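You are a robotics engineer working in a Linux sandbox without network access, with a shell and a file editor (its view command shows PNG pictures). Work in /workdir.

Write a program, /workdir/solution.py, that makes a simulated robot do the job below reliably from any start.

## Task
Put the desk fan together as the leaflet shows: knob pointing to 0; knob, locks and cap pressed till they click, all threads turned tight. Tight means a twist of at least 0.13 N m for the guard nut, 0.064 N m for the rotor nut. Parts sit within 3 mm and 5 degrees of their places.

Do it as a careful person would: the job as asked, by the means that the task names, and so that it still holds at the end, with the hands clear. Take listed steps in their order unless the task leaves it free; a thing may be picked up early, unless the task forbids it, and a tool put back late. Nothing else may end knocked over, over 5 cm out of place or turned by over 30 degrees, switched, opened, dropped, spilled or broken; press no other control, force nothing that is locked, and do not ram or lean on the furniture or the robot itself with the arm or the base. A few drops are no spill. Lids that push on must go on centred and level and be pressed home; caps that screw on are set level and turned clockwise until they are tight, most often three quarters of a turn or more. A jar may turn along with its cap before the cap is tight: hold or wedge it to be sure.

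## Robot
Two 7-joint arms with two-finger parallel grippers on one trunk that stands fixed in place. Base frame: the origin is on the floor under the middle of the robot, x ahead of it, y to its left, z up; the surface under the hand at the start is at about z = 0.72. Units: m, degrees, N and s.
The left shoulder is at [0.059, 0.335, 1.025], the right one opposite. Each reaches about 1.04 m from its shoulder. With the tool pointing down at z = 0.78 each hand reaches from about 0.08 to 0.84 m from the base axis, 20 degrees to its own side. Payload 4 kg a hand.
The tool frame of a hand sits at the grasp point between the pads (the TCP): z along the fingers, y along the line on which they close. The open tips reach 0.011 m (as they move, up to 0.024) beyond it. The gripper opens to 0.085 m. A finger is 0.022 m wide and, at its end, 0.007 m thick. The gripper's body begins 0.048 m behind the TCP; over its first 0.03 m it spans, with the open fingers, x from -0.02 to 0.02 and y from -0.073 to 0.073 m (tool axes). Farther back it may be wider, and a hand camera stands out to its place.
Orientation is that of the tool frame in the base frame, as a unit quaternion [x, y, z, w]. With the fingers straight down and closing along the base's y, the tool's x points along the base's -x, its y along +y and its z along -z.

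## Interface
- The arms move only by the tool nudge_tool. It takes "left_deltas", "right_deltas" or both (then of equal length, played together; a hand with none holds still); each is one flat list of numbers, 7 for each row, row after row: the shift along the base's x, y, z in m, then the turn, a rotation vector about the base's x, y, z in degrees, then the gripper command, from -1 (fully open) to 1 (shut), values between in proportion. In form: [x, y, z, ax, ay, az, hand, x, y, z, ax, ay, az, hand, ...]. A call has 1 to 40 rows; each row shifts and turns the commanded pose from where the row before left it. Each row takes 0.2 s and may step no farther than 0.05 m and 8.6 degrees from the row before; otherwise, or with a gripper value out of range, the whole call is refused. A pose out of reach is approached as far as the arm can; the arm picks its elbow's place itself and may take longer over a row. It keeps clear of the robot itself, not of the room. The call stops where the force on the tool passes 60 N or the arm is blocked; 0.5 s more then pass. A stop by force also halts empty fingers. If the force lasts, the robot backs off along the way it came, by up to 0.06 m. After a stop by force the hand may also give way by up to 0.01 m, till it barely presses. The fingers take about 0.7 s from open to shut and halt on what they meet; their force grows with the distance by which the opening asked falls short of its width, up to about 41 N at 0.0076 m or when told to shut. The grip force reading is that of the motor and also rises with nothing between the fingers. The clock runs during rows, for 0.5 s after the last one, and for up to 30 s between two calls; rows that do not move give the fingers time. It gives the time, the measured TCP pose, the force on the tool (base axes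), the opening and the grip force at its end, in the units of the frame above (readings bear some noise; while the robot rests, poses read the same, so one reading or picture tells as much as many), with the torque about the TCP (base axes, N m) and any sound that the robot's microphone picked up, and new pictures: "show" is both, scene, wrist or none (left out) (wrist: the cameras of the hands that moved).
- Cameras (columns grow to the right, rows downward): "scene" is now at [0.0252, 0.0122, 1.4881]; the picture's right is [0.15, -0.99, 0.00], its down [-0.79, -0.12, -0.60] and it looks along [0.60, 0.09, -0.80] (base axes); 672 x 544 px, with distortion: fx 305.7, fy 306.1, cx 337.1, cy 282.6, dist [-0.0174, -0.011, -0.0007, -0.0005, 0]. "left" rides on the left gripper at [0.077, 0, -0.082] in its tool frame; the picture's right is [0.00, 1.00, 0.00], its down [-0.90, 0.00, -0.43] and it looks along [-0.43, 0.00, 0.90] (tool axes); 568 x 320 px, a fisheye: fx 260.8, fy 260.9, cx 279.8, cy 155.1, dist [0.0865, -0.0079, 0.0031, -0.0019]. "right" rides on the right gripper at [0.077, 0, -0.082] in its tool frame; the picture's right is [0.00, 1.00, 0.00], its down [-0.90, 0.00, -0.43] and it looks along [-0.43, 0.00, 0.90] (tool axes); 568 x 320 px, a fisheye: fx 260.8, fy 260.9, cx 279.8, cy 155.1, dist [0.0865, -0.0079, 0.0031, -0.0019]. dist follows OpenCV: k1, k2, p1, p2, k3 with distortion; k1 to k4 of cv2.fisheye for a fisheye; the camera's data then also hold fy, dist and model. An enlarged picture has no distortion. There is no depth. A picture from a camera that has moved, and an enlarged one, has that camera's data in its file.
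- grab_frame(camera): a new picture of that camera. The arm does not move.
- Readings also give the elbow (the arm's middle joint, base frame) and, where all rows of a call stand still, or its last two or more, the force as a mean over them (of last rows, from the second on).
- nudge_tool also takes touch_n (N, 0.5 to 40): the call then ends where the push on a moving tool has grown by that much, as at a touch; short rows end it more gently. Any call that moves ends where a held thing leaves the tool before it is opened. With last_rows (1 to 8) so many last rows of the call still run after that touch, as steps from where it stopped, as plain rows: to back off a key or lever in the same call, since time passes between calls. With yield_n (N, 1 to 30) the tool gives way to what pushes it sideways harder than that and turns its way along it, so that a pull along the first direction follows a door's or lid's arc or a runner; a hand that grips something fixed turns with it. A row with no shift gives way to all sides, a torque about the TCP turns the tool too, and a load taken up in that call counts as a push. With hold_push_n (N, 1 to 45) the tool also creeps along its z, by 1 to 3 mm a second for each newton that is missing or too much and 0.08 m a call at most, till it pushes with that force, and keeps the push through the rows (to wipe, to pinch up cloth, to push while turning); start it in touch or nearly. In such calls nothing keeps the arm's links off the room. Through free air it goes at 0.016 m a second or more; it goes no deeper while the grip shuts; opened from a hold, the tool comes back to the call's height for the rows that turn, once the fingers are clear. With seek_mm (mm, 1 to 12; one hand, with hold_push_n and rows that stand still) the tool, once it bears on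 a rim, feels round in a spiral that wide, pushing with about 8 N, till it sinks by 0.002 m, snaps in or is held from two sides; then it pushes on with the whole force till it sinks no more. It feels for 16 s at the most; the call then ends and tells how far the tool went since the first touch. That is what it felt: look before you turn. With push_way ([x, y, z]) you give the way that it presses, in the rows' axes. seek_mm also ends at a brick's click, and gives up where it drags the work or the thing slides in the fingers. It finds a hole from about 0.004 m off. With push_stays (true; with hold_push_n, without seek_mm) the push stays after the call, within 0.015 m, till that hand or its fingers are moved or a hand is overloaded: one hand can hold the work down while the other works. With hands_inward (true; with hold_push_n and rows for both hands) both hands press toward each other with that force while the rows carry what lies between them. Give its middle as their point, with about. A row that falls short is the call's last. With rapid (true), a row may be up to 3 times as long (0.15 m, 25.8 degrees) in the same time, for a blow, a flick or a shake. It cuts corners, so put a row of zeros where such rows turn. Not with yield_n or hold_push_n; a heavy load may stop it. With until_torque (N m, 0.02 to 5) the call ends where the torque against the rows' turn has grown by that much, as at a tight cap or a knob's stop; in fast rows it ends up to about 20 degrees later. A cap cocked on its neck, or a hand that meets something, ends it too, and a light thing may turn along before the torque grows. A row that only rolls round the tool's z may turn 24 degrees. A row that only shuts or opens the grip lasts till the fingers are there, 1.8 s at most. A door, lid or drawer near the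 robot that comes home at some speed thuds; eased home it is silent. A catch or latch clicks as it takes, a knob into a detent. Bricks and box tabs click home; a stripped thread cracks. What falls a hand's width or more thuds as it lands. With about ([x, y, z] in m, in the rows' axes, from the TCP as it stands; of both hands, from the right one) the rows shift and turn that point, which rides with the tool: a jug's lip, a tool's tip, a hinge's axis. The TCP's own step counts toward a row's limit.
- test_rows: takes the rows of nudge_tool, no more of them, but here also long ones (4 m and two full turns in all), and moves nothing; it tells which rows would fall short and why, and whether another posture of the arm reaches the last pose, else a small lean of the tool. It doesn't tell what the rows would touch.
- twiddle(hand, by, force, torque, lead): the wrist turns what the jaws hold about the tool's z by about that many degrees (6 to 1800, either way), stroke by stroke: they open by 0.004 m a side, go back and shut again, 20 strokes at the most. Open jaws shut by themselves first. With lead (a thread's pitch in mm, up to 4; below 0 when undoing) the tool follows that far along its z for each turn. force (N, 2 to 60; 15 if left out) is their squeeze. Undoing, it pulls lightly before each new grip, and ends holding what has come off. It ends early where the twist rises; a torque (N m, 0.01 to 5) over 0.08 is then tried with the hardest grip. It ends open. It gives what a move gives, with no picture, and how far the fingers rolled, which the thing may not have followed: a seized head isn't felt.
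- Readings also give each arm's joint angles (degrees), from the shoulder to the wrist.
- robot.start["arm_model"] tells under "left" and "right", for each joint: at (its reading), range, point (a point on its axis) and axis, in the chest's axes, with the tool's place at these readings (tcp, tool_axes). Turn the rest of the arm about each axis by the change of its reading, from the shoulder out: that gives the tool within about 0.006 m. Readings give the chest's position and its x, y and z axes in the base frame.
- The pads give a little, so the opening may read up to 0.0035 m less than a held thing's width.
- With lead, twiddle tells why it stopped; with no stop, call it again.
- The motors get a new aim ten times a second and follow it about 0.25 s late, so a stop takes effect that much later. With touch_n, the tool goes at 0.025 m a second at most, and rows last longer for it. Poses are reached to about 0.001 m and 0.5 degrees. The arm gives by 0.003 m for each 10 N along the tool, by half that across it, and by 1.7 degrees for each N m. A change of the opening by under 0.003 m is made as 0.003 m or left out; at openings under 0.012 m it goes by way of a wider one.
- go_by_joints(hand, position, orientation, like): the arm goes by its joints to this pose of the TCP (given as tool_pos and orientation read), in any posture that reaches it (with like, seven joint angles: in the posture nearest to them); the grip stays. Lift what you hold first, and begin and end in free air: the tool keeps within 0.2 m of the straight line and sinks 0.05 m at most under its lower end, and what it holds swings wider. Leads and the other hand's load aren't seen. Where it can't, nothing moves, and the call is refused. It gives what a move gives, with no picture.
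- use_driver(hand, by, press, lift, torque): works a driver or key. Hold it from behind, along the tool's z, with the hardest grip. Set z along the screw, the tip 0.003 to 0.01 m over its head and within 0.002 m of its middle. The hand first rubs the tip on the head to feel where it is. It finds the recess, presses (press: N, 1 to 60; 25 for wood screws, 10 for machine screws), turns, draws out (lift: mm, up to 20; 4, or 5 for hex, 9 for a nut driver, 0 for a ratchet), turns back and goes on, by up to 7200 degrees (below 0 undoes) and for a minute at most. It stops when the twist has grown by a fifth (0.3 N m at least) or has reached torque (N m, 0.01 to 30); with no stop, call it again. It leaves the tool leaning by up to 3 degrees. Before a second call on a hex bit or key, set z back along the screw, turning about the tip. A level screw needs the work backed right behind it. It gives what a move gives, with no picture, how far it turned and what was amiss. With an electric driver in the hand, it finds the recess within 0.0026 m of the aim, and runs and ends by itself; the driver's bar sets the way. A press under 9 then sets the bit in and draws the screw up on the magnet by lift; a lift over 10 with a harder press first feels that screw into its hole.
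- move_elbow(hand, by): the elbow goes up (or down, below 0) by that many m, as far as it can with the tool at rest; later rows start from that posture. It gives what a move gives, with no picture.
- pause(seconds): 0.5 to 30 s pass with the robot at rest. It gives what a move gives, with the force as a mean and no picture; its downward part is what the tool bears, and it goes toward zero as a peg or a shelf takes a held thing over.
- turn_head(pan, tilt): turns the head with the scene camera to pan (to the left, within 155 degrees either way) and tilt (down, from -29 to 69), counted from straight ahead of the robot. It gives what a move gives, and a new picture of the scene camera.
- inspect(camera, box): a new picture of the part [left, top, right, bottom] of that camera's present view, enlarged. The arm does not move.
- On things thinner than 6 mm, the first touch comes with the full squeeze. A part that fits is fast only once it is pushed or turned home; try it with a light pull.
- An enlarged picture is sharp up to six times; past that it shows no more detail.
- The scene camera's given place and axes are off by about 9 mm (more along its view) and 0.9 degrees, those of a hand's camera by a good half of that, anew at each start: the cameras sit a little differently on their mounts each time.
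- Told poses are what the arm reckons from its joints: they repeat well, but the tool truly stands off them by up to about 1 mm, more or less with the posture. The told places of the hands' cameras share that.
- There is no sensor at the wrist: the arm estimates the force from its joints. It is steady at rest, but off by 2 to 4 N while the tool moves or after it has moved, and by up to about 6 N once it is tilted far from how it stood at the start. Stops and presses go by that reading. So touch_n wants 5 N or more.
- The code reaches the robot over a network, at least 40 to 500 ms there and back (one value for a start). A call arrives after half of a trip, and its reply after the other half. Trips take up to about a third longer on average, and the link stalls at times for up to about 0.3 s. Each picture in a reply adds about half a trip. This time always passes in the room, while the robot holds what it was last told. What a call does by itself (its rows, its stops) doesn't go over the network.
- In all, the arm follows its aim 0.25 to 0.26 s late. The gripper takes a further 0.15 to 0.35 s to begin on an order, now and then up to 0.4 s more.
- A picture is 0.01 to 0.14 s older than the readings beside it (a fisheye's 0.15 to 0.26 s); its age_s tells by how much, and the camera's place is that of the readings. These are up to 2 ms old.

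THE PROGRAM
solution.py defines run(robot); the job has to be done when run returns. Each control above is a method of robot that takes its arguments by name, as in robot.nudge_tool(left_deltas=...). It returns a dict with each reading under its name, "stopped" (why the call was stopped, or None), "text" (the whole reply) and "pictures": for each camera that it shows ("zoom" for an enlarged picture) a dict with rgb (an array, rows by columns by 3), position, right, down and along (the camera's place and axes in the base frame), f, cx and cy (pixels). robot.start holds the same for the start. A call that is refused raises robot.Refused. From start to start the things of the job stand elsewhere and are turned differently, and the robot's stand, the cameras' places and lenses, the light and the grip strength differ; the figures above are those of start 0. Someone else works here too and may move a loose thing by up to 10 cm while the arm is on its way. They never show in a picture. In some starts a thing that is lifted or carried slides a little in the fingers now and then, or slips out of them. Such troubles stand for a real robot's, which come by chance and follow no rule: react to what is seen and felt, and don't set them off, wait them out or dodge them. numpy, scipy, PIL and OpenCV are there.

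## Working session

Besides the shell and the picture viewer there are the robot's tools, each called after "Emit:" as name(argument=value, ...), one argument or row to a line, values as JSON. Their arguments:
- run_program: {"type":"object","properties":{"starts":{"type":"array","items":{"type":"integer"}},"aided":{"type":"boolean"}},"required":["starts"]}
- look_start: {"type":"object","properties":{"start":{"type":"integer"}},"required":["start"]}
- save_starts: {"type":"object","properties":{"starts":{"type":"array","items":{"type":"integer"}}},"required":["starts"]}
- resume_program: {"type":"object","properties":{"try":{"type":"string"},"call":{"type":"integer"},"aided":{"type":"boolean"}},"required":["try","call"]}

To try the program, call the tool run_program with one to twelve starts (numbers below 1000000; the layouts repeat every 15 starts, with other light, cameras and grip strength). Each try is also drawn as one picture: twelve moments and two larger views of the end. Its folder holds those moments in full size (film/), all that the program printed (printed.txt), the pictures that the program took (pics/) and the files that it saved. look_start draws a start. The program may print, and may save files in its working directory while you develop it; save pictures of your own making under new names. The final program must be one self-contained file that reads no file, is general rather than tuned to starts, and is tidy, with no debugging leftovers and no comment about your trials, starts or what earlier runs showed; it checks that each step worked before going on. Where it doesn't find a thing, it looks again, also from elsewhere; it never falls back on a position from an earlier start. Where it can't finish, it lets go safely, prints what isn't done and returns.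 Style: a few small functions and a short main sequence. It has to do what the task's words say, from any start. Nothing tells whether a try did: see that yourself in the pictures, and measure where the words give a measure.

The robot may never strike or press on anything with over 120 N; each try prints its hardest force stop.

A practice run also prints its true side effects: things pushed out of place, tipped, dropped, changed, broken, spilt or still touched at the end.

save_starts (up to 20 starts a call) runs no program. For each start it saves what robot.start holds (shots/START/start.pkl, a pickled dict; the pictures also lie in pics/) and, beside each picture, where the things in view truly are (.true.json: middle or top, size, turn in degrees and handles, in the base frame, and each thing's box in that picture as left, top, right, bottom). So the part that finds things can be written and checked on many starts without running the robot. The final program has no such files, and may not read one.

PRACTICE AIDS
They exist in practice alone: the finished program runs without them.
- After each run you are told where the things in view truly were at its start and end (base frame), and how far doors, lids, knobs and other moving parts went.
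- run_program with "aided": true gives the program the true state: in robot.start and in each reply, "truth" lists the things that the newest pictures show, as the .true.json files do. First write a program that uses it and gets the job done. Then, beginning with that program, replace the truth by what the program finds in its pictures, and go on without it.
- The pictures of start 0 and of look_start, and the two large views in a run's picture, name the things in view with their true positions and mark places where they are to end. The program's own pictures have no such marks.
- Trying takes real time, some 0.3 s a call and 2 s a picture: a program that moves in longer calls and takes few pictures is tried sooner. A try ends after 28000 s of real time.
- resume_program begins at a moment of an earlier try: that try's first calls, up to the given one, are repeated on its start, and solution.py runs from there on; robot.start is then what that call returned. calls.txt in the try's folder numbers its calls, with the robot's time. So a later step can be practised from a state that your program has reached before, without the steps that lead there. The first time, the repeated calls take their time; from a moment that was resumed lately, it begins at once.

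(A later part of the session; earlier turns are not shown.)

```bash
cd /workdir/dev; cat p0_head.py p1_models.py p2_vision.py p2b_search.py
```

```text
"""Puts the desk fan together, in the order of its leaflet.

Every part is known by the shape of its edges. The hand cameras, first calibrated on the fan's
base, find a part before it is gripped, measure it in the fingers and check it once it is placed.
Lengths are in metres and angles in degrees; the drawings of the parts are in millimetres.
"""
from collections import namedtuple
from contextlib import suppress
from dataclasses import dataclass
from functools import cache, partial
from itertools import product

import cv2
import numpy as np
from scipy.optimize import least_squares, linear_sum_assignment
from scipy.spatial.transform import Rotation

MM = 0.001
TABLE = 0.72
UP = np.array([0.0, 0.0, 1.0])
RNG = np.random.default_rng(0)


class Trouble(Exception):
    """An attempt that failed, and that may be repeated."""


class Lost(Exception):
    """Something without which the job cannot go on."""


# ---------------------------------------------------------------- poses

def pose(at=(0, 0, 0), yaw=0.0):
    """The upright pose at a place, as a 4 x 4 matrix."""
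    return twist([*at, 0, 0, np.radians(yaw)])


def at(x, y, z, yaw=0):
    """The same, for a place in millimetres."""
    return pose(np.array([x, y, z]) * MM, yaw)


def twist(six):
    """The pose for a shift and a rotation vector."""
    out = np.eye(4)
    out[:3, :3], out[:3, 3] = Rotation.from_rotvec(six[3:]).as_matrix(), six[:3]
    return out


def moved(frame, points):
    return np.asarray(points) @ frame[:3, :3].T + frame[:3, 3]


def raised(frame, height):
    return pose(UP * height) @ frame


def inv(frame):
    return np.linalg.inv(frame)


def unit(vectors):
    return vectors / (np.linalg.norm(vectors, axis=-1, keepdims=True) + 1e-12)


def wrap(angle, period=360):
    return (angle + period / 2) % period - period / 2


def bearing(vector):
    return np.degrees(np.arctan2(vector[1], vector[0]))


def yaw_of(frame):
    return bearing(frame[:, 1]) - 90


def tilt_of(frame):
    return np.degrees(np.arccos(np.clip(frame[2, 2], -1, 1)))


def on_table(frame):
    return pose([*frame[:2, 3], TABLE], yaw_of(frame))


def apart(a, b):
    """The level distance between two poses."""
    return np.linalg.norm(a[:2, 3] - b[:2, 3])




# ---------------------------------------------------------------- drawings of the parts

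BLUE, YELLOW, RED = (-0.7, 0, 0.7), (0.7, 0, -0.7), (0.8, -0.4, -0.4)
INK, GREY = (1, 0, -0.3), (0, 0, 0)


def edge(points, outward, z, fillet=0.0, facing=1, tone=GREY):
    """Rows of: a point on a level edge, the normals of its wall and face, rounding, colour."""
    rows = np.zeros((len(points), 13))
    rows[:, :2], rows[:, 2], rows[:, 3:5] = np.multiply(points, MM), z * MM, outward
    rows[:, 8], rows[:, 9], rows[:, 10:] = facing, fillet * MM, tone
    return rows


def spokes(count, start=0.0, span=360.0):
    angles = np.radians(start + span * (np.arange(count) + 0.5) / count)
    return np.c_[np.cos(angles), np.sin(angles)]


def circle(radius, z, count=48, hole=False, at=(0, 0), arc=(0, 360), **kind):
    out = spokes(count, *arc)
    return edge(out * radius + at, -out if hole else out, z, **kind)


def flank(radius, z, **kind):
    """Points on the upright lines that may bound a round wall, as it is seen from one side."""
    rows = circle(radius, z, 24, fillet=0.01, facing=0, **kind)
    rows[:, 3:5], rows[:, 6:8] = spokes(24, -7.5), spokes(24, 7.5)
    return rows


def box(half_x, half_y, z, count=12, corner=1.0, hole=False, at=(0, 0), **kind):
    half, along = np.array([half_x, half_y]), np.linspace(-1, 1, count)[:, None]
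    out = np.repeat(spokes(4, -45).round(), count, axis=0)
    points = out * half + np.tile(along, (4, 1)) * abs(out[:, ::-1]) * (half - corner)
    return edge(points + at, -out if hole else out, z, **kind)


def outline(corners, z, parts=1, **kind):
    """The edge of a polygon whose corners go clockwise round its matter."""
    corners = np.c_[corners, z * np.ones(len(corners))]
    sides = np.roll(corners, -1, axis=0) - corners
    points = np.vstack([corners + sides * (part + 0.5) / parts for part in range(parts)])
    outward = np.tile(unit(sides[:, :2])[:, ::-1] * [-1, 1], (parts, 1))
    return edge(points[:, :2], outward, points[:, 2], **kind)


def fluted(radius, depth, lobes, z, phase, **kind):
    angles = 2 * np.pi * np.arange(8 * lobes) / (8 * lobes)
    reach = radius - depth * (1 - np.cos(lobes * (angles - np.radians(phase)))) / 2
    return outline((np.c_[np.cos(angles), np.sin(angles)] * reach[:, None])[::-1], z, **kind)


def dots(points, z):
    return np.c_[points, np.full(len(points), z)] * MM


class Shape:
    """A thing's edges, its colours, the drums that hide them, and the turn after which it repeats."""
    grain = 0.25 * MM

    def __init__(self, name, edges, marks=(), drums=((0, 0, 0),), period=0, wires=()):
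        self.name, self.edges, self.marks = name, np.vstack(edges), marks
        self.drums, self.period, self.part = drums, period, self
        self.radius = np.linalg.norm(self.edges[:, :2], axis=1).max()
        self.height = self.edges[:, 2].max()
        self.middle = (self.edges[:, :3].min(0) + self.edges[:, :3].max(0)) / 2
        self.size = np.linalg.norm(self.edges[:, :3] - self.middle, axis=1).max()
        self.stances = [pose(yaw=yaw) for yaw in range(0, period or 1, 6 if self.radius > 0.03 else 10)]
        self.hull = np.vstack([self.edges[:, :3]] + [dots(spokes(8 + int(radius)) * radius, z)
                                                     for radius, *ends in (*drums, *wires) for z in ends])

    def under(self, part, point):
        """This shape with a round part standing on it."""
        shown = np.linalg.norm(self.edges[:, :2] - point[:2], axis=1) > part.radius + 2 * MM
        return Shape(self.name, [self.edges[shown], part.edges + np.r_[point, np.zeros(10)]],
                     period=self.period)


class Drum(Shape):
    """The plain outline by which a small part is known however it lies.

    Its underside is the end on which a ring of some radius fits better than `plain`.
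    """
    grain = 0.5 * MM

    def __init__(self, part, paint, tone, radii, height, ring, plain=0.42, more=()):
        self.underside = Shape("underside", [circle(ring, 0, 24, hole=True, facing=-1)])
        ends = [circle(radius, z, 32, fillet=0.01, facing=facing, tone=tone)
                for radius, z, facing in zip(radii, (0, height), (-1, 1))]
        flanks = [flank(np.interp(share, (0, 1), radii), share * height, tone=tone)
                  for share in np.linspace(0.1, 0.9, 12)]
        super().__init__(part.name, [*ends, *flanks, *more],
                         [(paint, dots(spokes(8) * 0.7 * radii[1], height / 2))],
                         [(0.7 * radii[1], 0, height)], 360)
        self.part, self.plain, self.size = part, plain, 0.1
        self.flip = twist([0, 0, self.height, np.pi, 0, 0])
        on_side = twist([-self.height / 2, 0, self.radius, 0, np.pi / 2, 0])
        self.stances = [pose(), self.flip, *[pose(yaw=yaw) @ on_side for yaw in range(0, 360, 12)]]


CORNERS = spokes(4) * 107
STEM = (0, -122)
FIGURES = [
    [-8, 231, -21, 238, -30, 252, -34, 269, -34, 297, -30, 312, -20, 326, -9, 330, 8, 330, 19, 324,
     29, 311, 33, 292, 32, 267, 28, 249, 21, 238, 8, 232],
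    [-2, 248, 8, 252, 12, 270, 11, 302, 8, 309, 2, 314, -9, 309, -13, 294, -12, 258, -9, 252],
    [208, 96, 208, 112, 229, 113, 229, 173, 208, 162, 207, 176, 231, 194, 252, 194, 252, 113,
     272, 112, 272, 96],
    [216, -129, 216, -110, 256, -70, 261, -58, 252, -46, 242, -49, 235, -59, 216, -56, 224, -38,
     240, -30, 259, -30, 271, -34, 282, -50, 281, -69, 274, -80, 243, -112, 284, -114, 284, -129]]
BLADE = np.array([
    (23.8, -7.6, 7.5), (23.2, 7.4, 16.9), (31.4, 14.2, 18.1), (41.6, 26, 19.1), (53.9, 43.1, 19.9),
    (61, 44.7, 18.7), (70.6, 41.3, 16.7), (78.9, 22, 12.7), (81.4, 8.7, 10), (81.7, -6.5, 7),
    (73.6, -17.3, 4.9), (66, -21.4, 4), (58.6, -20.9, 4), (47.4, -17.6, 4.4)])

DIGITS = Shape("digits", [outline(np.reshape(figure, (-1, 2)) / 10 + STEM, 28.2, 2, tone=INK)
                          for figure in FIGURES], drums=[(41, 28, 100)], period=360)
SHAFT = Shape("shaft", [circle(11.5, 115, 32), circle(7, 122.3, 24), box(3.7, 3.7, 147.2, 5, 1),
                        circle(2.4, 156, 12)], drums=[(7, 115, 122), (4, 122, 147), (2.8, 147, 156)])
MOTOR = Shape("motor", [circle(40.9, 100, 64, fillet=2.2), box(15.8, 15.8, 104.4, 10, 2),
                        SHAFT.edges[::2]], drums=[(41, 28, 100), (12, 100, 114), *SHAFT.drums])
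BASE = Shape(
    "base", [box(74.8, 109.8, 28, 24, 32, at=(0, -40), fillet=4, tone=BLUE),
             box(74.8, 109.8, 0, 24, 32, at=(0, -40), fillet=3, facing=-1, tone=BLUE),
             MOTOR.edges, DIGITS.edges[::2]],
    [("blue", dots(spokes(12) * (62, 90) + (0, -40), 28)), ("pale", dots(spokes(8) * 30, 100))],
    MOTOR.drums, 360)
STAND = Shape("stand", [box(63, 25, 28), box(63, 15, 88)], drums=MOTOR.drums)
TRAY = Shape("tray", [box(119.5, 194.5, 12, 81, 12), box(117, 192, 12, 80, 12, hole=True)])
REAR_GUARD = Shape(
    "rear guard", [circle(97, 44, 96), circle(92, 44, 96, hole=True), circle(97, 32, facing=-1),
                   circle(35.8, 4.6), box(16.2, 16.2, 4.6, 12, 2, hole=True),
                   *[circle(8.9, 43.5, 16, at=at, arc=(bearing(at) - 90, 180)) for at in CORNERS],
                   *[circle(1.8, 58, 6, at=at) for at in CORNERS]],
    [("pale", dots(spokes(12) * 94.5, 44))], period=90, wires=[(92, 20), (85, 9), (72, 4), (54, 3)])
FRONT_GUARD = Shape(
    "front guard", [circle(96.8, 9.2, 96, tone=BLUE, fillet=0.01),
                    circle(96.8, 0, 96, tone=BLUE, facing=-1),
                    circle(25.9, 42.2, fillet=1.5), circle(12, 49, 32),
                    *[circle(3.1, 5.2, 10, at=at, hole=True) for at in CORNERS],
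                    *[circle(9.3, 5.2, 20, at=at, arc=(bearing(at) - 110, 220), tone=BLUE, fillet=0.01)
                      for at in CORNERS]],
    [("pale", dots(spokes(6) * 16, 42))], [(26, 28, 42), (13, 42, 48.5)], 90,
    [(92, 15), (85, 24), (70, 29), (55, 30), (40, 30)])
ROTOR = Shape(
    "rotor", [circle(20.9, 26.2, 64, fillet=1), box(4.2, 4.2, 26.2, 8, hole=True),
              *[outline(moved(pose(yaw=yaw), BLADE)[:, :2], BLADE[:, 2], 3, tone=BLUE)
                for yaw in range(0, 360, 90)]],
    [("blue", dots(np.r_[spokes(4) * 14, spokes(4, -35) * 55], 15))], [(21, 0, 25)], 90)
GUARD_NUT = Shape(
    "guard nut", [fluted(23.4, 2.3, 12, 14, 15), circle(13.35, 14, hole=True),
                  circle(23.9, 1.3, facing=-1, tone=BLUE)],
    [("blue", dots(spokes(8) * 17.5, 14))], period=30)
ROTOR_NUT = Shape("rotor nut", [fluted(13.1, 1.8, 8, 15.6, 22.5), circle(14, 0.5, facing=-1)],
                  [("pale", dots(spokes(8) * 7, 16))], period=45)
KNOB = Shape(
    "knob", [fluted(14, 0.6, 18, 16, 10, fillet=1.5)[::2], circle(14.1, 0, facing=-1),
             box(1.2, 4.95, 16.5, 10, 0.4, at=(0, 6.9), tone=RED)],
    [("red", dots([(0, 4), (0, 7), (0, 10)], 16.5)), ("pale", dots(spokes(5, 135, 270) * 8, 16))],
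    period=360)
LOCK = Shape("lock", [circle(7.4, 14.6, 32), circle(7.8, 14, 24, fillet=0.01, tone=YELLOW),
                      circle(7.8, 0, facing=-1, tone=YELLOW)], [("yellow", dots(spokes(4) * 4, 15))])
CAP = Shape("cap", [circle(20.1, 12.8, 32), circle(20.6, 12, 24, fillet=0.01, tone=BLUE),
                    circle(20.6, 0, facing=-1, tone=BLUE)],
            [("blue", dots(np.r_[spokes(4) * 15, spokes(4) * 5], 13))])
PIN = Shape(
    "pin", [circle(1.8, 8.8, 12), circle(3, 3, 24, tone=YELLOW),
            circle(9.3, 0, 32, arc=(-65, 220), tone=BLUE, fillet=0.01),
            circle(9.3, -3, 32, arc=(-65, 220), tone=BLUE, facing=-1),
            circle(96.8, 4, 24, at=-CORNERS[0], arc=(22, 46), tone=BLUE, fillet=0.01),
            circle(96.8, -5.2, 24, at=-CORNERS[0], arc=(22, 46), tone=BLUE, facing=-1)],
    drums=[(2, 0, 8)])
FALLEN = {drum.part: drum for drum in (
    Drum(KNOB, "bright", GREY, (14.1, 13.7), 15.7, 3.1),
    Drum(ROTOR_NUT, "bright", GREY, (13.8, 12.3), 15.6, 3),
    Drum(GUARD_NUT, "blue", GREY, (23.8, 22.5), 14, 23.8, 0.75,
         [circle(13.35, 14, 24, hole=True), circle(13.35, 0, 24, hole=True, facing=-1)]),
    Drum(LOCK, "yellow", YELLOW, (7.8, 7.7), 14.5, 3.2),
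    Drum(CAP, "blue", BLUE, (20.9, 20.5), 12.3, 13))}
# ---------------------------------------------------------------- seeing

class View:
    """An undistorted picture with the pose of its camera, corrected for the way it is mounted."""

    def __init__(self, picture, mount=np.zeros(6), blocked=None):
        self.told = camera_pose(picture)
        self.camera = self.told @ twist(mount)
        self.focal, self.centre = picture["f"], np.array([picture["cx"], picture["cy"]])
        self.rgb, self.blocked = picture["rgb"], blocked
        self.light = cv2.GaussianBlur(self.rgb.astype(np.float32), (0, 0), 0.8) + 25
        self.paints = paints(self)
        self.unglared = max(np.mean(self.rgb.min(2) < 244), 0.6)

    def project(self, points):
        local = moved(inv(self.camera), points)
        return local[..., :2] / np.maximum(local[..., 2:], MM) * self.focal + self.centre

    def shows(self, points):
        pixels = self.project(points)
        inside = ((pixels > 3) & (pixels < np.array(self.light.shape[1::-1]) - 4)).all(axis=-1)
        return inside & ~self.blocked(points) if self.blocked else inside

    def blank(self, points):
        """Takes the colours off a thing that is known, so that nothing else is found there."""
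        border = cv2.convexHull(self.project(points).clip(-9999, 9999).astype(np.int32))
        for paint in self.paints.values():
            cv2.fillConvexPoly(paint, border, 0)


def camera_pose(picture):
    out = pose(picture["position"])
    axes = np.array([picture["right"], picture["down"], picture["along"]]).T
    out[:3, :3] = Rotation.from_matrix(axes).as_matrix()
    return out


def sample(image, pixels):
    return cv2.remap(image, pixels.astype(np.float32), None, cv2.INTER_LINEAR,
                     borderMode=cv2.BORDER_REPLICATE)


def hidden(points, eye, drums):
    """Which points lie behind one of the upright drums (radius, bottom, top)."""
    out = np.zeros(len(points), bool)
    ray = eye - points
    nearest = -(points[:, :2] * ray[:, :2]).sum(1) / ((ray[:, :2] ** 2).sum(1) + 1e-12)
    for radius, bottom, top in np.multiply(drums, MM):
        ends = (np.array([[bottom], [top]]) - points[:, 2]) / (ray[:, 2] + 1e-12)
        first, last = np.maximum(ends.min(0), 0), ends.max(0)
        closest = points[:, :2] + ray[:, :2] * np.clip(nearest, first, last)[:, None]
        out |= (last > first) & (np.linalg.norm(closest, axis=1) < radius - 0.5 * MM)
    return out


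def visible_edges(view, shape, where, anywhere=False):
    """The edge points of a shape that the view should show, their directions and colours."""
    eye = moved(inv(where), view.camera[:3, 3])
    points, wall, face, fillet, tones = np.split(shape.edges, [3, 6, 9, 10], axis=1)
    along, ray = np.cross(wall, face), eye - points
    face_on = (ray * face).sum(1) > 0
    sides = ((ray * wall).sum(1) > 0).astype(int) + face_on
    tones = np.where(face_on[:, None], tones, -tones)
    bulge = unit(np.cross(along, ray))
    bulge *= np.sign((bulge * (wall + face)).sum(1, keepdims=True))
    keep = ((sides == 1) | (sides == 2) & (fillet[:, 0] == 0)) & ~hidden(points, eye, shape.drums)
    points = moved(where, points + fillet * (bulge - wall - face))
    keep &= anywhere or view.shows(points)
    return points[keep], along[keep] @ where[:3, :3].T, tones[keep]


def across_edges(view, points, along):
    """The directions across edges, in space and in the picture, and the pixels in a metre there."""
    normals = unit(np.cross(points - view.camera[:3, 3], along))
    ahead, across = (view.project(points + way * MM) - view.project(points)
                     for way in (along, normals))
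    square = unit(ahead)[:, ::-1] * [1, -1]
    scale = (across * square).sum(1) / MM
    return normals, square * np.sign(scale)[:, None], abs(scale)


def edge_candidates(view, shape, where, span, count=6):
    """The visible edge points, their normals, and the picture's edges near: offsets, strengths."""
    points, along, tones = visible_edges(view, shape, where)
    normals, square, scale = across_edges(view, points, along)
    if not len(points):
        return points, normals, np.zeros((0, count)), np.zeros((0, count))
    half = int(min(span * scale.max(), 200)) + 5
    grid = view.project(points)[:, None] + np.arange(-half, half + 1)[:, None] * square[:, None]
    ahead = square[:, None, ::-1] * [1, -1]
    profile = np.mean([sample(view.light, grid + s * ahead) for s in range(-2, 3)], axis=0)
    change = (profile[:, 2:] - profile[:, :-2]) / 2 / cv2.blur(profile, (13, 1))[:, 1:-1]
    tint = (cv2.blur(change, (7, 1)) * tones[:, None]).sum(2)
    fitting = np.where(tones.any(1)[:, None], np.clip(tint / 0.012, 0, 1), 1)
    slope = np.linalg.norm(change, axis=2)
    before, middle, after = slope[:, :-2], slope[:, 1:-1], slope[:, 2:]
    peaks = np.where((middle > before) & (middle >= after), middle * fitting[:, 1:-1], 0)
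    fine = np.clip((before - after) / (2 * (before - 2 * middle + after) - 1e-9), -0.5, 0.5)
    best = np.argsort(-peaks, axis=1)[:, :count]
    offsets = (best - half + 2 + np.take_along_axis(fine, best, 1)) / scale[:, None]
    peaks = np.take_along_axis(peaks, best, 1) ** 2
    return points, normals, offsets, peaks / (peaks + 0.025 ** 2)


Fit = namedtuple("Fit", "pose score")


def fit(views, shape, guess, spread, about=None, starts=120):
    """The pose near a guess at which a shape's edges lie best on those of some pictures.

    spread: how far off the guess may be, in mm and degrees along the axes of the frame `about`.
    """
    about = pose(moved(guess, shape.middle)) if about is None else about
    spread = np.r_[np.multiply(spread[:3], MM), np.radians(spread[3:])]
    grain = max(np.linalg.norm(guess[:3, 3] - views[0].camera[:3, 3]) / views[0].focal, shape.grain)
    state, where = np.zeros(6), guess
    for share, count in ((1, starts), (0.25, starts // 4), (0, 1)):
        span = share * np.linalg.norm(spread * [1, 1, 0.7, *[shape.radius / 2] * 3]) * 0.7 + 2 * grain
        seen = [edge_candidates(view, shape, where, 3 * span) for view in views]
        points, normals, offsets, strengths = map(np.concatenate, zip(*seen))
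        if len(points) < 10:
            return Fit(guess, 0.0)
        jacobian = np.c_[normals @ about[:3, :3],
                         np.cross(points - about[:3, 3], normals) @ about[:3, :3]] * spread
        steps = RNG.normal(size=(count, 6)) * share * (np.arange(count) > 0)[:, None]
        for slack in np.r_[np.geomspace(span / 2, grain, 7), grain, grain]:
            misses = offsets - (steps @ jacobian.T)[..., None]
            votes = strengths / (1 + (misses / slack / 1.5) ** 2) ** 2
            weight, miss = votes.max(2), np.take_along_axis(misses, votes.argmax(2)[..., None], 2)
            pull = (weight[..., None] * jacobian).swapaxes(1, 2) / (3 * slack) ** 2
            steps += np.linalg.solve(pull @ jacobian + np.eye(6),
                                     pull @ miss - (state + steps)[..., None])[..., 0]
        best = np.argmax(weight.mean(1) - 0.004 * ((state + steps) ** 2).sum(1))
        state = state + steps[best]
        where = about @ twist(state * spread) @ inv(about) @ guess
    return Fit(where, weight.mean() / views[-1].unglared)


def refit(views, shape, guess, near, far, about=None):
    """Fits a shape near a guess, or farther from it where it fits clearly better there."""
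    near, far = np.multiply([near, far], [1] * 5 + [shape.period > 0])
    seen, other = (fit(views, shape, guess, spread, about) for spread in (near, far))
    if other.score > seen.score + 0.03:
        return fit(views, shape, other.pose, near + far / 5, about)
    return seen


def paints(view):
    """Maps of how blue, yellow, red, pale or bright each pixel is, from 0 to 1."""
    red, green, blue = cv2.split(view.light)
    blueness, yellowness, redness = ((a - b) / (a + b)
                                     for a, b in ((blue, red), (green, blue), (red, green)))
    maps = {"blue": np.clip((blueness - 0.07) / 0.07, 0, 1),
            "yellow": np.clip((yellowness - 0.09) / 0.07, 0, 1)}
    least = max(np.median(redness), 0) + 0.03
    maps["red"] = np.clip((redness - least) / 0.04, 0, 1) * (1 - maps["yellow"])
    maps["pale"] = np.clip((green - 90) / 40, 0, 1) * (
        1 - np.max([maps["blue"], maps["yellow"], maps["red"]], axis=0))
    span = int(np.clip(0.04 * view.focal / (view.camera[2, 3] - TABLE), 20, 150))
    blobs = cv2.morphologyEx(np.log(cv2.medianBlur(view.rgb[..., 2].copy(), 9) + np.float32(25)),
                             cv2.MORPH_TOPHAT, np.ones((span, span)))
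    maps["bright"] = np.clip(blobs / 0.08, 0.6, 1) * maps["pale"]
    return maps


def coloured(view, shape, find):
    """A find, with its score lessened as far as the colours there are not those of the shape."""
    where, score = find
    for paint, marks in shape.marks:
        points = moved(where, marks)
        shown = view.shows(points)
        if shape.part is shape:
            shown &= ~hidden(marks, moved(inv(where), view.camera[:3, 3]), shape.drums)
        if shown.any():
            score *= sample(view.paints[paint], view.project(points[shown])[None]).mean()
    return Fit(where, score)


def weakest(view, shape, where):
    """How well the faintest stretch of a shape's outline shows in a picture."""
    points, _, offsets, strengths = edge_candidates(view, shape, where, 2 * MM)
    votes = (strengths * (abs(offsets) < 1.5 * MM)).max(1)
    ways = unit(view.project(points) - view.project(moved(where, shape.middle)))
    return min(votes[ways @ way > 0.92].sum() / max((ways @ way > 0.92).sum(), 1) for way in spokes(16))


def search(view, shape, middle, reach, count=5, doubt=1, stances=None):
    """The likeliest poses of a shape that stands within reach of a point, fitted, best first."""
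    step = np.clip(shape.radius / 20, 1.2 * MM, 6 * MM)
    size = 2 * int(reach / step) + 1
    corners = np.float32([(0, 0), (1, 0), (1, 1), (0, 1)]) * (size - 1)
    shift = lambda cells: np.c_[(np.array(cells) - size // 2) * step, np.zeros(len(cells))]
    blot = np.ones((int(step * view.focal / np.linalg.norm(middle - view.camera[:3, 3])) + 1,) * 2)
    slopes = [cv2.Sobel(np.log(view.light), -1, *order, scale=1 / 8) for order in ((1, 0), (0, 1))]

    @cache
    def response(tone, sector):
        x, y = np.cos(sector * np.pi / 8), np.sin(sector * np.pi / 8)
        across, along = x * slopes[0] + y * slopes[1], x * slopes[1] - y * slopes[0]
        power = np.maximum(across @ np.float32(tone), 0) ** 2 if any(tone) else (across ** 2).sum(2)
        return cv2.dilate(power / (power + 4 * (along ** 2).sum(2) + 0.02 ** 2), blot)

    def swept(image, point):
        warp = cv2.getPerspectiveTransform(corners, np.float32(view.project(point + shift(corners))))
        return cv2.warpPerspective(image, warp, (size, size), flags=cv2.WARP_INVERSE_MAP)

    poses = [pose(middle) @ stance for stance in stances or shape.stances]
    best, which = np.zeros((size, size)), np.zeros((size, size), int)
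    for index, where in enumerate(poses):
        points, along, tones = (part[::len(part) // 60 + 1]
                                for part in visible_edges(view, shape, where, anywhere=True))
        sectors = np.round(bearing(across_edges(view, points, along)[1].T) / 22.5) % 16
        score = sum(swept(response(tuple(tone), sector), point)
                    for point, tone, sector in zip(points, tones, sectors)) / len(points)
        for paint, marks in shape.marks:
            score *= sum(swept(view.paints[paint], mark) for mark in moved(where, marks)) / len(marks)
        which[score > best], best = index, np.maximum(best, score)
    peaks = best * (best == cv2.dilate(best, np.ones((9, 9))))
    finds = []
    for row, column in zip(*np.unravel_index(np.argsort(-peaks, axis=None)[:count], peaks.shape)):
        if peaks[row, column] > 0.4 * peaks.max():
            guess = pose(shift([(column, row)])[0]) @ poses[which[row, column]]
            find = fit([view], shape, guess, (step / MM, step / MM, doubt, 0, 0, 4), starts=40)
            finds.append(coloured(view, shape, find))
    return sorted(finds, key=lambda find: -find.score)
```

```bash
cd /workdir/dev; cat p3_arm.py p4_calib.py p5_bench.py
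```

```text
# ---------------------------------------------------------------- the arms

OPEN = 0.085
HIGH = TABLE + 0.25


def tool_pose(at, heading, lean=0.0):
    """Fingers down, the camera's side towards a heading, the fingers leaning towards that side."""
    out = pose(at)
    out[:3, :3] = Rotation.from_euler("ZXY", [heading, 180, lean], degrees=True).as_matrix()
    return out


def heading_of(tool):
    return bearing(tool[:, 1]) + 90


def lean_of(tool):
    return np.degrees(np.arctan2(tool[2, 0], -tool[2, 2]))


def tip_reach(width):
    """How far the fingertips stand beyond the grasp point at an opening."""
    return np.sqrt(0.05715 ** 2 - (width / 2 - 0.0053) ** 2) - 0.0324


def hand_boxes(width):
    """The lower and upper corners of boxes round the fingers, the body and the camera."""
    gap, tip = width / 2 / MM, tip_reach(width) / MM
    finger = np.array([[(-11, gap, tip - 18), (11, gap + 8, tip)],
                       [(-13, gap, tip - 42), (13, gap + 17, tip - 18)],
                       [(-20, gap - 5, -78), (20, gap + 32, tip - 42)]])
    other = finger.copy()
    other[:, :, 1] = -finger[:, ::-1, 1]
    rest = [[(-20, -40, -78), (20, 40, -48)], [(-53, -45, -310), (45, 45, -78)],
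            [(40, -48, -125), (105, 48, -75)]]
    return np.concatenate([finger, other, rest]) * MM


def hand_corners(tool, width):
    return moved(tool, np.array([list(product(*box.T)) for box in hand_boxes(width)]))


def behind_hand(tool, width, points, eye):
    """Which points the fingers or the gripper's body hide from an eye."""
    eye, points = moved(inv(tool), eye), moved(inv(tool), points)
    ends = (hand_boxes(width)[:7, :, None] - eye) / (points - eye + 1e-12)
    enter, leave = ends.min(1).max(-1), ends.max(1).min(-1)
    return ((enter < leave) & (enter < 1) & (leave > 0)).any(0)


Load = namedtuple("Load", "shape hold width")


class Arm:
    """One arm with its gripper and camera."""

    def __init__(self, robot, side):
        self.robot, self.side, self.sign = robot, side, 1 if side == "left" else -1
        self.shoulder = np.array([0.059, 0.335 * self.sign, 1.025])
        self.clicks, self.load, self.origin, self.spill = 0, None, None, None
        self.note(robot.start)
        self.lens = robot.start["pictures"][side]
        self.eye = inv(self.tool) @ camera_pose(self.lens)
        self.mount, self.opening = np.zeros(6), OPEN

    def note(self, reply):
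        read = lambda name: reply[f"{self.side}_{name}"]
        self.reply, self.width, self.force = reply, read("grip_width"), np.array(read("force"))
        self.tool = pose(read("tool_pos"))
        self.tool[:3, :3] = Rotation.from_quat(read("orientation")).as_matrix()
        self.clicks += any("snap" in line for line in reply["text"].splitlines() if "heard" in line)
        if self.load and (self.width < self.load.width - 0.004 or "left the tool" in reply["text"]):
            self.load, self.spill = None, self.tool @ inv(self.load.hold)
            raise Trouble("the part slipped out of the fingers")
        return reply

    def roll(self, tool):
        """How far a pose is turned from facing away from the shoulder."""
        return wrap(heading_of(tool) - bearing(tool[:3, 3] - self.shoulder))

    def strain(self, tool):
        """0 for an easy pose, 1 near the end of the arm's reach or of a joint's range."""
        wrist = moved(tool, (0, 0, -0.31)) - self.shoulder
        stretch = np.linalg.norm(wrist)
        bend = np.degrees(np.arccos(wrist @ tool[:3, 2] / stretch)) - np.interp(
            stretch, (0.3, 0.5, 0.68, 0.735), (86, 56, 26, 0))
        return max(0, (stretch - 0.66) / 0.06, (0.38 - stretch) / 0.08, (bend - 85) / 22,
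                   (abs(self.roll(tool)) - 60) / 90)

    def play(self, rows, **options):
        command = 1 - 2 * np.clip(self.opening, 0, OPEN) / OPEN
        for first in range(0, len(rows), 40):
            flat = [float(value) for row in rows[first:first + 40] for value in (*row, command)]
            if self.note(self.robot.nudge_tool(**{f"{self.side}_deltas": flat}, **options))["stopped"]:
                break
        return self.reply["stopped"]

    def path(self, start, goal, step):
        """Poses along the straight way between two, turning the way that the wrist allows."""
        shift = goal[:3, 3] - start[:3, 3]
        turn = self.roll(goal) - self.roll(start) + wrap(
            bearing(goal[:3, 3] - self.shoulder) - bearing(start[:3, 3] - self.shoulder))
        swing = Rotation.from_matrix((inv(start) @ pose(yaw=-turn) @ goal)[:3, :3]).as_rotvec()
        angle = abs(turn) + np.degrees(np.linalg.norm(swing))
        count = int(max(np.linalg.norm(shift) / step, angle / 8)) + 1
        return [pose(start[:3, 3] + share * shift, share * turn) @ pose(-start[:3, 3]) @ start
                @ twist([0, 0, 0, *share * swing]) for share in np.linspace(0, 1, count + 1)]

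    def move(self, goal, step=0.035, **options):
        """Goes straight to a pose, by steps of that length. Tells why it stopped, if it did."""
        path = self.path(self.tool, goal, step)
        rows = [[*(b - a)[:3, 3], *Rotation.from_matrix((b @ inv(a))[:3, :3]).as_rotvec(degrees=True)]
                for a, b in zip(path, path[1:])]
        return self.play(rows + [[0] * 6], **options)

    def settle(self, goal, step=0.035):
        """Goes to a pose through free air, and takes out what is left of the error."""
        self.move(goal, step)
        if np.linalg.norm((goal - self.tool)[:3, 3]) > 0.7 * MM:
            self.move(goal)

    def travel(self, goal, height=HIGH, step=0.035):
        """Rises, crosses over to a pose and comes down on it.

        A hand that leans far is only turned upright, at a place within easy reach.
        """
        ends = (self.tool, goal)
        up, over = ([raised(end, height - end[2, 3])] * bool(end[2, 3] < height - 0.005) for end in ends)
        hub = self.shoulder[:2] + 0.5 * unit(goal[:2, 3] - self.shoulder[:2])
        steep = any(abs(lean_of(end) - 10) > 35 for end in ends)
        turns = [tool_pose([*hub, HIGH], heading_of(end), 10) for end in ends if steep]
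        for way in up + turns + over + [goal]:
            if self.move(way, step):
                raise Trouble(f"the {self.side} arm was stopped on its way")

    def rise(self):
        self.move(raised(self.tool, max(HIGH - self.tool[2, 3], 0)), 0.02)

    def park(self):
        """Goes aside, and there puts the elbow back where it is of most use."""
        aside = tool_pose((0.38, 0.5 * self.sign, HIGH + 0.07), 30 * self.sign)
        if apart(self.tool, aside) > 0.02:
            self.travel(aside)
            with suppress(self.robot.Refused):
                self.note(self.robot.go_by_joints(
                    hand=self.side, position=aside[:3, 3].tolist(), like=[-10, 10, -25, 100, 5, 70, 0],
                    orientation=Rotation.from_matrix(aside[:3, :3]).as_quat().tolist()))

    def grip(self, opening):
        self.opening = opening
        self.play([[0] * 6])

    def aimed(self, point, distance, heading, lean):
        """The pose in which the camera looks at a point from a distance."""
        tool = tool_pose((0, 0, 0), heading, lean)
        return pose(point - moved(tool @ self.eye, (0, 0, distance))) @ tool

    def watch(self, point, distance, leans=(25, 15, 5)):
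        """Brings the camera to look at a point, the easiest way."""
        self.opening = OPEN
        goal = min((self.aimed(point, distance, bearing(point - self.shoulder), lean)
                    for lean in leans), key=self.strain)
        self.travel(raised(goal, max(HIGH - goal[2, 3], 0)))

    def unseen(self, tool, width, load, points):
        """Which points are hidden from the camera by the hand and its load, or out of its view."""
        camera = tool @ self.eye
        local = moved(inv(camera), points)
        out = behind_hand(tool, width, points, camera[:3, 3])
        if load:
            part, drum = load.hold @ inv(tool), (load.shape.radius / MM, 0, load.shape.height / MM)
            out |= hidden(moved(part, points), moved(part, camera[:3, 3]), [drum])
        return out | (abs(local[:, 1]) > 0.62 * np.hypot(local[:, 0], local[:, 2]))

    def look(self, shape, where, held=False):
        return self.view(moved(where, shape.middle), shape.size + 0.015, held)

    def view(self, point, radius, held=False):
        """An enlarged picture of the surroundings of a point, or of the part that is held."""
        lens, local = self.lens, moved(inv(self.tool @ self.eye @ twist(self.mount)), point)
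        angle = np.arctan2(np.linalg.norm(local[:2]), local[2])
        bent = angle * np.polyval([*lens["dist"][::-1], 1], angle ** 2)
        middle = lens["f"] * bent * unit(local[:2]) + (lens["cx"], lens["cy"])
        half = np.clip(lens["f"] * np.arctan(radius / np.linalg.norm(local)), 35, 190)
        return View(zoom(self.robot, self.side, middle, half, lens), self.mount,
                    partial(self.unseen, self.tool, self.width, None if held else self.load))


def zoom(robot, camera, middle, half, lens):
    size = np.array(lens["rgb"].shape[1::-1])
    middle = np.clip(middle, (half, 10), size - (half, 10))
    reach = np.array([half, min(half / 2, middle[1], size[1] - middle[1])])
    frame = np.clip([middle - reach, middle + reach], 0, size)
    return robot.inspect(camera=camera, box=frame.ravel().tolist())["pictures"]["zoom"]


# ---------------------------------------------------------------- calibration

SPOT = pose((0.012, -0.11, 0.028))


def solve_mount(sightings, base):
    """The camera's mount and the base's pose that best explain where its digits were seen."""
    def misses(values):
        where = base @ SPOT @ twist([*values[6:8], 0, 0, 0, values[8]])
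        errors = [inv(where) @ told @ twist(values[:6]) @ seen for told, seen in sightings]
        return np.r_[values[:6] / np.repeat([0.006, 0.01], 3),
                     np.ravel([[*error[:3, 3] / (0.4 * MM), yaw_of(error) / 0.15] for error in errors])]

    values = least_squares(misses, np.zeros(9), x_scale=MM).x
    return values[:6], base @ SPOT @ twist([*values[6:8], 0, 0, 0, values[8]]) @ inv(SPOT)


def calibrate(arm, base):
    """Finds how a hand's camera is mounted, from the digits on the base seen from many sides."""
    sightings = []
    for roll, lean, distance, aside in (
            (0, 25, 0.34, 0), (-45, 25, 0.27, 0.09), (-80, 5, 0.27, -0.09), (-135, 0, 0.28, 0),
            (0, 5, 0.27, -0.1), (0, 30, 0.27, 0.1), (0, 20, 0.27, -0.1), (135, 0, 0.28, 0),
            (80, 5, 0.27, 0.09), (45, 25, 0.27, -0.09)):
        spot = (base @ SPOT)[:3, 3]
        goal = arm.aimed(spot, distance, bearing(spot - arm.shoulder) + roll, lean) @ pose((0, aside, 0))
        goal = raised(goal, max(TABLE + 0.19 - goal[2, 3], 0))
        eye = (inv(base) @ goal @ arm.eye)[:3, 3]
        if arm.strain(goal) > 1 or hidden(DIGITS.edges[:, :3], eye, BASE.drums).mean() > 0.3:
            continue
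        arm.move(goal)
        view = arm.view(spot, 0.075 if sightings else 0.14)
        rough = (fit([view], BASE, base, (6, 6, 6, 0.5, 0.5, 1.5), base @ SPOT) if sightings
                 else search(view, BASE, base[:3, 3], 0.07, doubt=6, stances=[pose(yaw=yaw_of(base))])[0])
        seen = fit([view], DIGITS, rough.pose, (1, 1, 3, 0.5, 0.5, 1), rough.pose @ SPOT)
        if seen.score > 0.5:
            sightings.append((view.told, inv(view.camera) @ seen.pose @ SPOT))
            arm.mount, base = solve_mount(sightings, base)
    if len(sightings) < 3:
        raise Trouble(f"the {arm.side} camera does not see the base")
    log('mount', arm.side, len(sightings), arm.mount * 1000, pstr(base), np.round([(inv(base @ SPOT) @ t @ twist(arm.mount) @ s)[:3, 3] * 1000 for t, s in sightings], 1).tolist())  #DBG
    return base


# ---------------------------------------------------------------- the bench

PARTS = (REAR_GUARD, FRONT_GUARD, ROTOR, GUARD_NUT, CAP, KNOB, ROTOR_NUT, LOCK, LOCK, LOCK, LOCK)
SURE = 0.5
REACH = 0.13
AREAS = [np.array([0.6, y, TABLE]) for y in (0.02, 0.36, -0.32)]


class Thing:
    def __init__(self, shape, where):
        self.shape, self.pose = shape, where


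def gap_to_boxes(frame, boxes, points):
    local = moved(inv(frame), points)[:, None]
    return np.maximum(boxes[:, 0] - local, local - boxes[:, 1]).max(2).min(initial=1)


class Bench:
    """What is known of the table: the fan so far, the trays and the loose parts."""

    def __init__(self, robot):
        self.robot, self.arms = robot, [Arm(robot, "left"), Arm(robot, "right")]
        self.base, self.trays, self.loose, self.mounted = None, [], [], []
        self.scene_mount, self.doubts, self.misses = np.zeros(6), [], []

    def take(self, arm):
        """Gives an arm the room: the other goes aside."""
        for other in self.arms:
            if other is not arm:
                other.park()
        return arm

    def nearest(self, point):
        return min(self.arms, key=lambda arm: np.linalg.norm(point - arm.shoulder))

    def scene_views(self, points=AREAS, radius=0.27):
        """Enlarged pictures of the head's camera, with both hands out of its way."""
        self.take(None)
        lens = self.robot.turn_head(pan=0, tilt=50)["pictures"]["scene"]
        whole = View(lens, self.scene_mount)
        return [View(zoom(self.robot, "scene", whole.project(point), radius * lens["f"]
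                          / np.linalg.norm(point - lens["position"]), lens), self.scene_mount)
                for point in points]

    def floor(self, point):
        """The height of what lies under a point: the table, the floor of a tray or the base."""
        tops = [(tray, (0.118, 0.193), 0.004) for tray in self.trays]
        tops.append((self.base @ pose(BASE.middle * (1, 1, 0)), (0.075, 0.11), 0.028))
        return TABLE + max(height * (abs(moved(inv(frame), point))[:2] < half).all()
                           for frame, half, height in tops)

    def parts(self, skip=None):
        """The shapes and poses of the parts that are known, mounted or loose."""
        return ([(shape, self.base @ seat) for shape, seat in self.mounted]
                + [(thing.shape, thing.pose) for thing in self.loose if thing is not skip])

    def missing(self):
        parts = list(PARTS)
        for shape, _ in self.parts():
            parts.remove(shape.part)
        return parts

    def obstacles(self, skip=None):
        things = [(TRAY, tray) for tray in self.trays] + [(BASE, self.base), (STAND, self.base)]
        return np.vstack([moved(where, shape.hull) for shape, where in things + self.parts(skip)])

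    def back(self):
        """How far ahead the table is free: the leaflet stands behind the trays."""
        return max(moved(tray, TRAY.hull)[:, 0].max() for tray in self.trays) + 0.025

    def room(self, tool, width, points):
        """The hand's least distance from some points, the table and the leaflet."""
        boxes, corners = hand_boxes(width), hand_corners(tool, width)
        height = corners[..., 2] - TABLE
        behind = (self.back() + 0.2 * height - corners[..., 0])[height < 0.28].min(initial=1)
        near = points[(np.linalg.norm(points - moved(tool, (0, 0, -0.1)), axis=1) < 0.23)
                      & (points[:, 2] > corners[..., 2].min() - 0.02)]
        return min(gap_to_boxes(tool, boxes, near), behind, height[6:].min() - 0.008)

    def headroom(self, tool, width, points):
        """The least room that the hand has on its way up from a pose."""
        return min(self.room(raised(tool, height), width, points)
                   for height in (0, 0.012, 0.03, 0.06, 0.09, 0.12))

    def sight(self, view, shape, point, reach, count=8):
        """Where a picture shows a part near a point that is not yet known, the surest first."""
        for other, where in [(STAND, self.base), *self.parts()]:
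            view.blank(moved(where, other.hull))
        finds, eye = [], view.camera[:3, 3]
        for find in search(view, shape, np.r_[point[:2], self.floor(point)], reach, count):
            middle, low = moved(find.pose, shape.middle), moved(find.pose, shape.hull)[:, 2].min()
            where = pose((middle - eye) * (self.floor(middle) - low) / (middle - eye)[2]) @ find.pose
            if middle[0] < self.back():
                find = fit([view], shape, where, (1, 1, 0.7, 0, 0, 1), starts=20)
                finds.append(coloured(view, shape, find))
        return sorted(finds, key=lambda find: -find.score)

    def outside(self):
        """The shape that the fan now shows from above, and its pose on the base."""
        shape, frame = BASE, pose()
        for part, seat in self.mounted:
            if part in (REAR_GUARD, FRONT_GUARD):
                shape, frame = part, seat
            elif part in (LOCK, CAP):
                shape = shape.under(part, (inv(frame) @ seat)[:3, 3])
        return shape, frame

    def find_fan(self, arm):
        """Looks at the fan from above: it may have been pushed or turned."""
        shape, seat = self.outside()
        where = self.base @ seat
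        self.take(arm).watch(moved(where, shape.middle), 0.3)
        view = arm.look(shape, where)
        seen = fit([view], shape, where, (3, 3, 0.5, 0, 0, 2))
        if seen.score < SURE:
            view = arm.view(where[:3, 3], 0.25)
            seen = search(view, shape, where[:3, 3], 0.12,
                          stances=[pose(yaw=yaw_of(where) + turn) for turn in range(-42, 43, 6)])[0]
        seen = max((fit([view], shape, seen.pose @ pose(yaw=turn), (1, 1, 0.5, 0, 0, 2), starts=12)
                    for turn in range(-44, 45, 4)), key=lambda find: find.score)
        log('fan', shape.name, pstr(seen.pose), round(seen.score, 2))  #DBG
        if seen.score > SURE:
            self.base = on_table(seen.pose @ inv(seat))

    def overview(self, point):
        """A picture of the table round a point. Forgets the parts that are no longer there."""
        point = np.r_[point[:2], TABLE]
        arm = self.take(self.nearest(point))
        arm.watch(point, 0.37)
        view = arm.view(point, 0.25)
        for index, tray in enumerate(self.trays):
            if apart(tray, pose(point)) < 0.15:
                seen = fit([view], TRAY, tray, (9, 9, 0.3, 0, 0, 1))
                self.trays[index] = seen.pose if seen.score > 0.4 else tray
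        for thing in list(self.loose):
            if abs(thing.pose[:2, 3] - point[:2]).max() < REACH - 0.02:
                seen = fit([view], thing.shape, thing.pose, (2, 2, 0.5, 0, 0, 2), starts=40)
                thing.pose = seen.pose
                if coloured(view, thing.shape, seen).score < 0.4:
                    log('forgot', thing.shape.name, pstr(thing.pose), round(seen.score, 2))  #DBG
                    self.loose.remove(thing)
        return view

    def find_base(self):
        """Finds the base and calibrates all cameras on it. Gives the places of both guards."""
        views = self.scene_views()

        def best(shape):
            return max(((find, view) for view, area in zip(views, AREAS)
                        for find in search(view, shape, area, 0.26, doubt=10)),
                       key=lambda pair: pair[0].score)

        found, view = best(BASE)
        self.base = on_table(found.pose)
        for arm in self.arms:
            self.base = calibrate(self.take(arm), self.base)
        self.scene_mount[:3] = (self.base - found.pose)[:3, 3] @ view.told[:3, :3]
        for view in views:
            view.camera = view.told @ twist(self.scene_mount)
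        return [on_table(best(guard)[0].pose)[:3, 3] for guard in (FRONT_GUARD, REAR_GUARD)]

    def survey(self):
        """Finds the base, the trays, each with a guard at one end, and the parts."""
        guards, looks, self.trays = self.find_base(), [], []
        stances = [pose(yaw=yaw) @ at(0, 75, 0) for yaw in range(0, 360, 2)]
        for guard, view in zip(guards, self.scene_views(guards, 0.4)):
            tray = on_table(search(view, TRAY, guard, 0.04, 8, 3, stances)[0].pose)
            log('tray', guard, pstr(tray))  #DBG
            self.trays.append(tray)
            ends = moved(tray, [(0, -0.1, 0), (0, 0.1, 0)])
            views = [self.overview(end) for end in ends]
            self.trays[-1] = fit(views, TRAY, self.trays[-1], (5, 5, 0.3, 0, 0, 1)).pose
            looks += zip(views, ends)
        for shape in PARTS:
            finds = [find for view, end in looks for find in self.sight(view, shape, end, REACH, 4)]
            where, score = max(finds, key=lambda find: find.score, default=(None, 0))
            log('overview', shape.name, np.round(where[:3, 3] * 1000).tolist(), round(float(score), 2), sorted([round(float(f.score), 2) for f in finds if apart(f.pose, where) > 0.02])[-2:])  #DBG
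            if score > SURE:
                self.loose.append(Thing(shape, where))
        log('trays', *map(pstr, self.trays), 'scene', self.scene_mount * 1000, 'missing', [s.name for s in self.missing()])  #DBG
```

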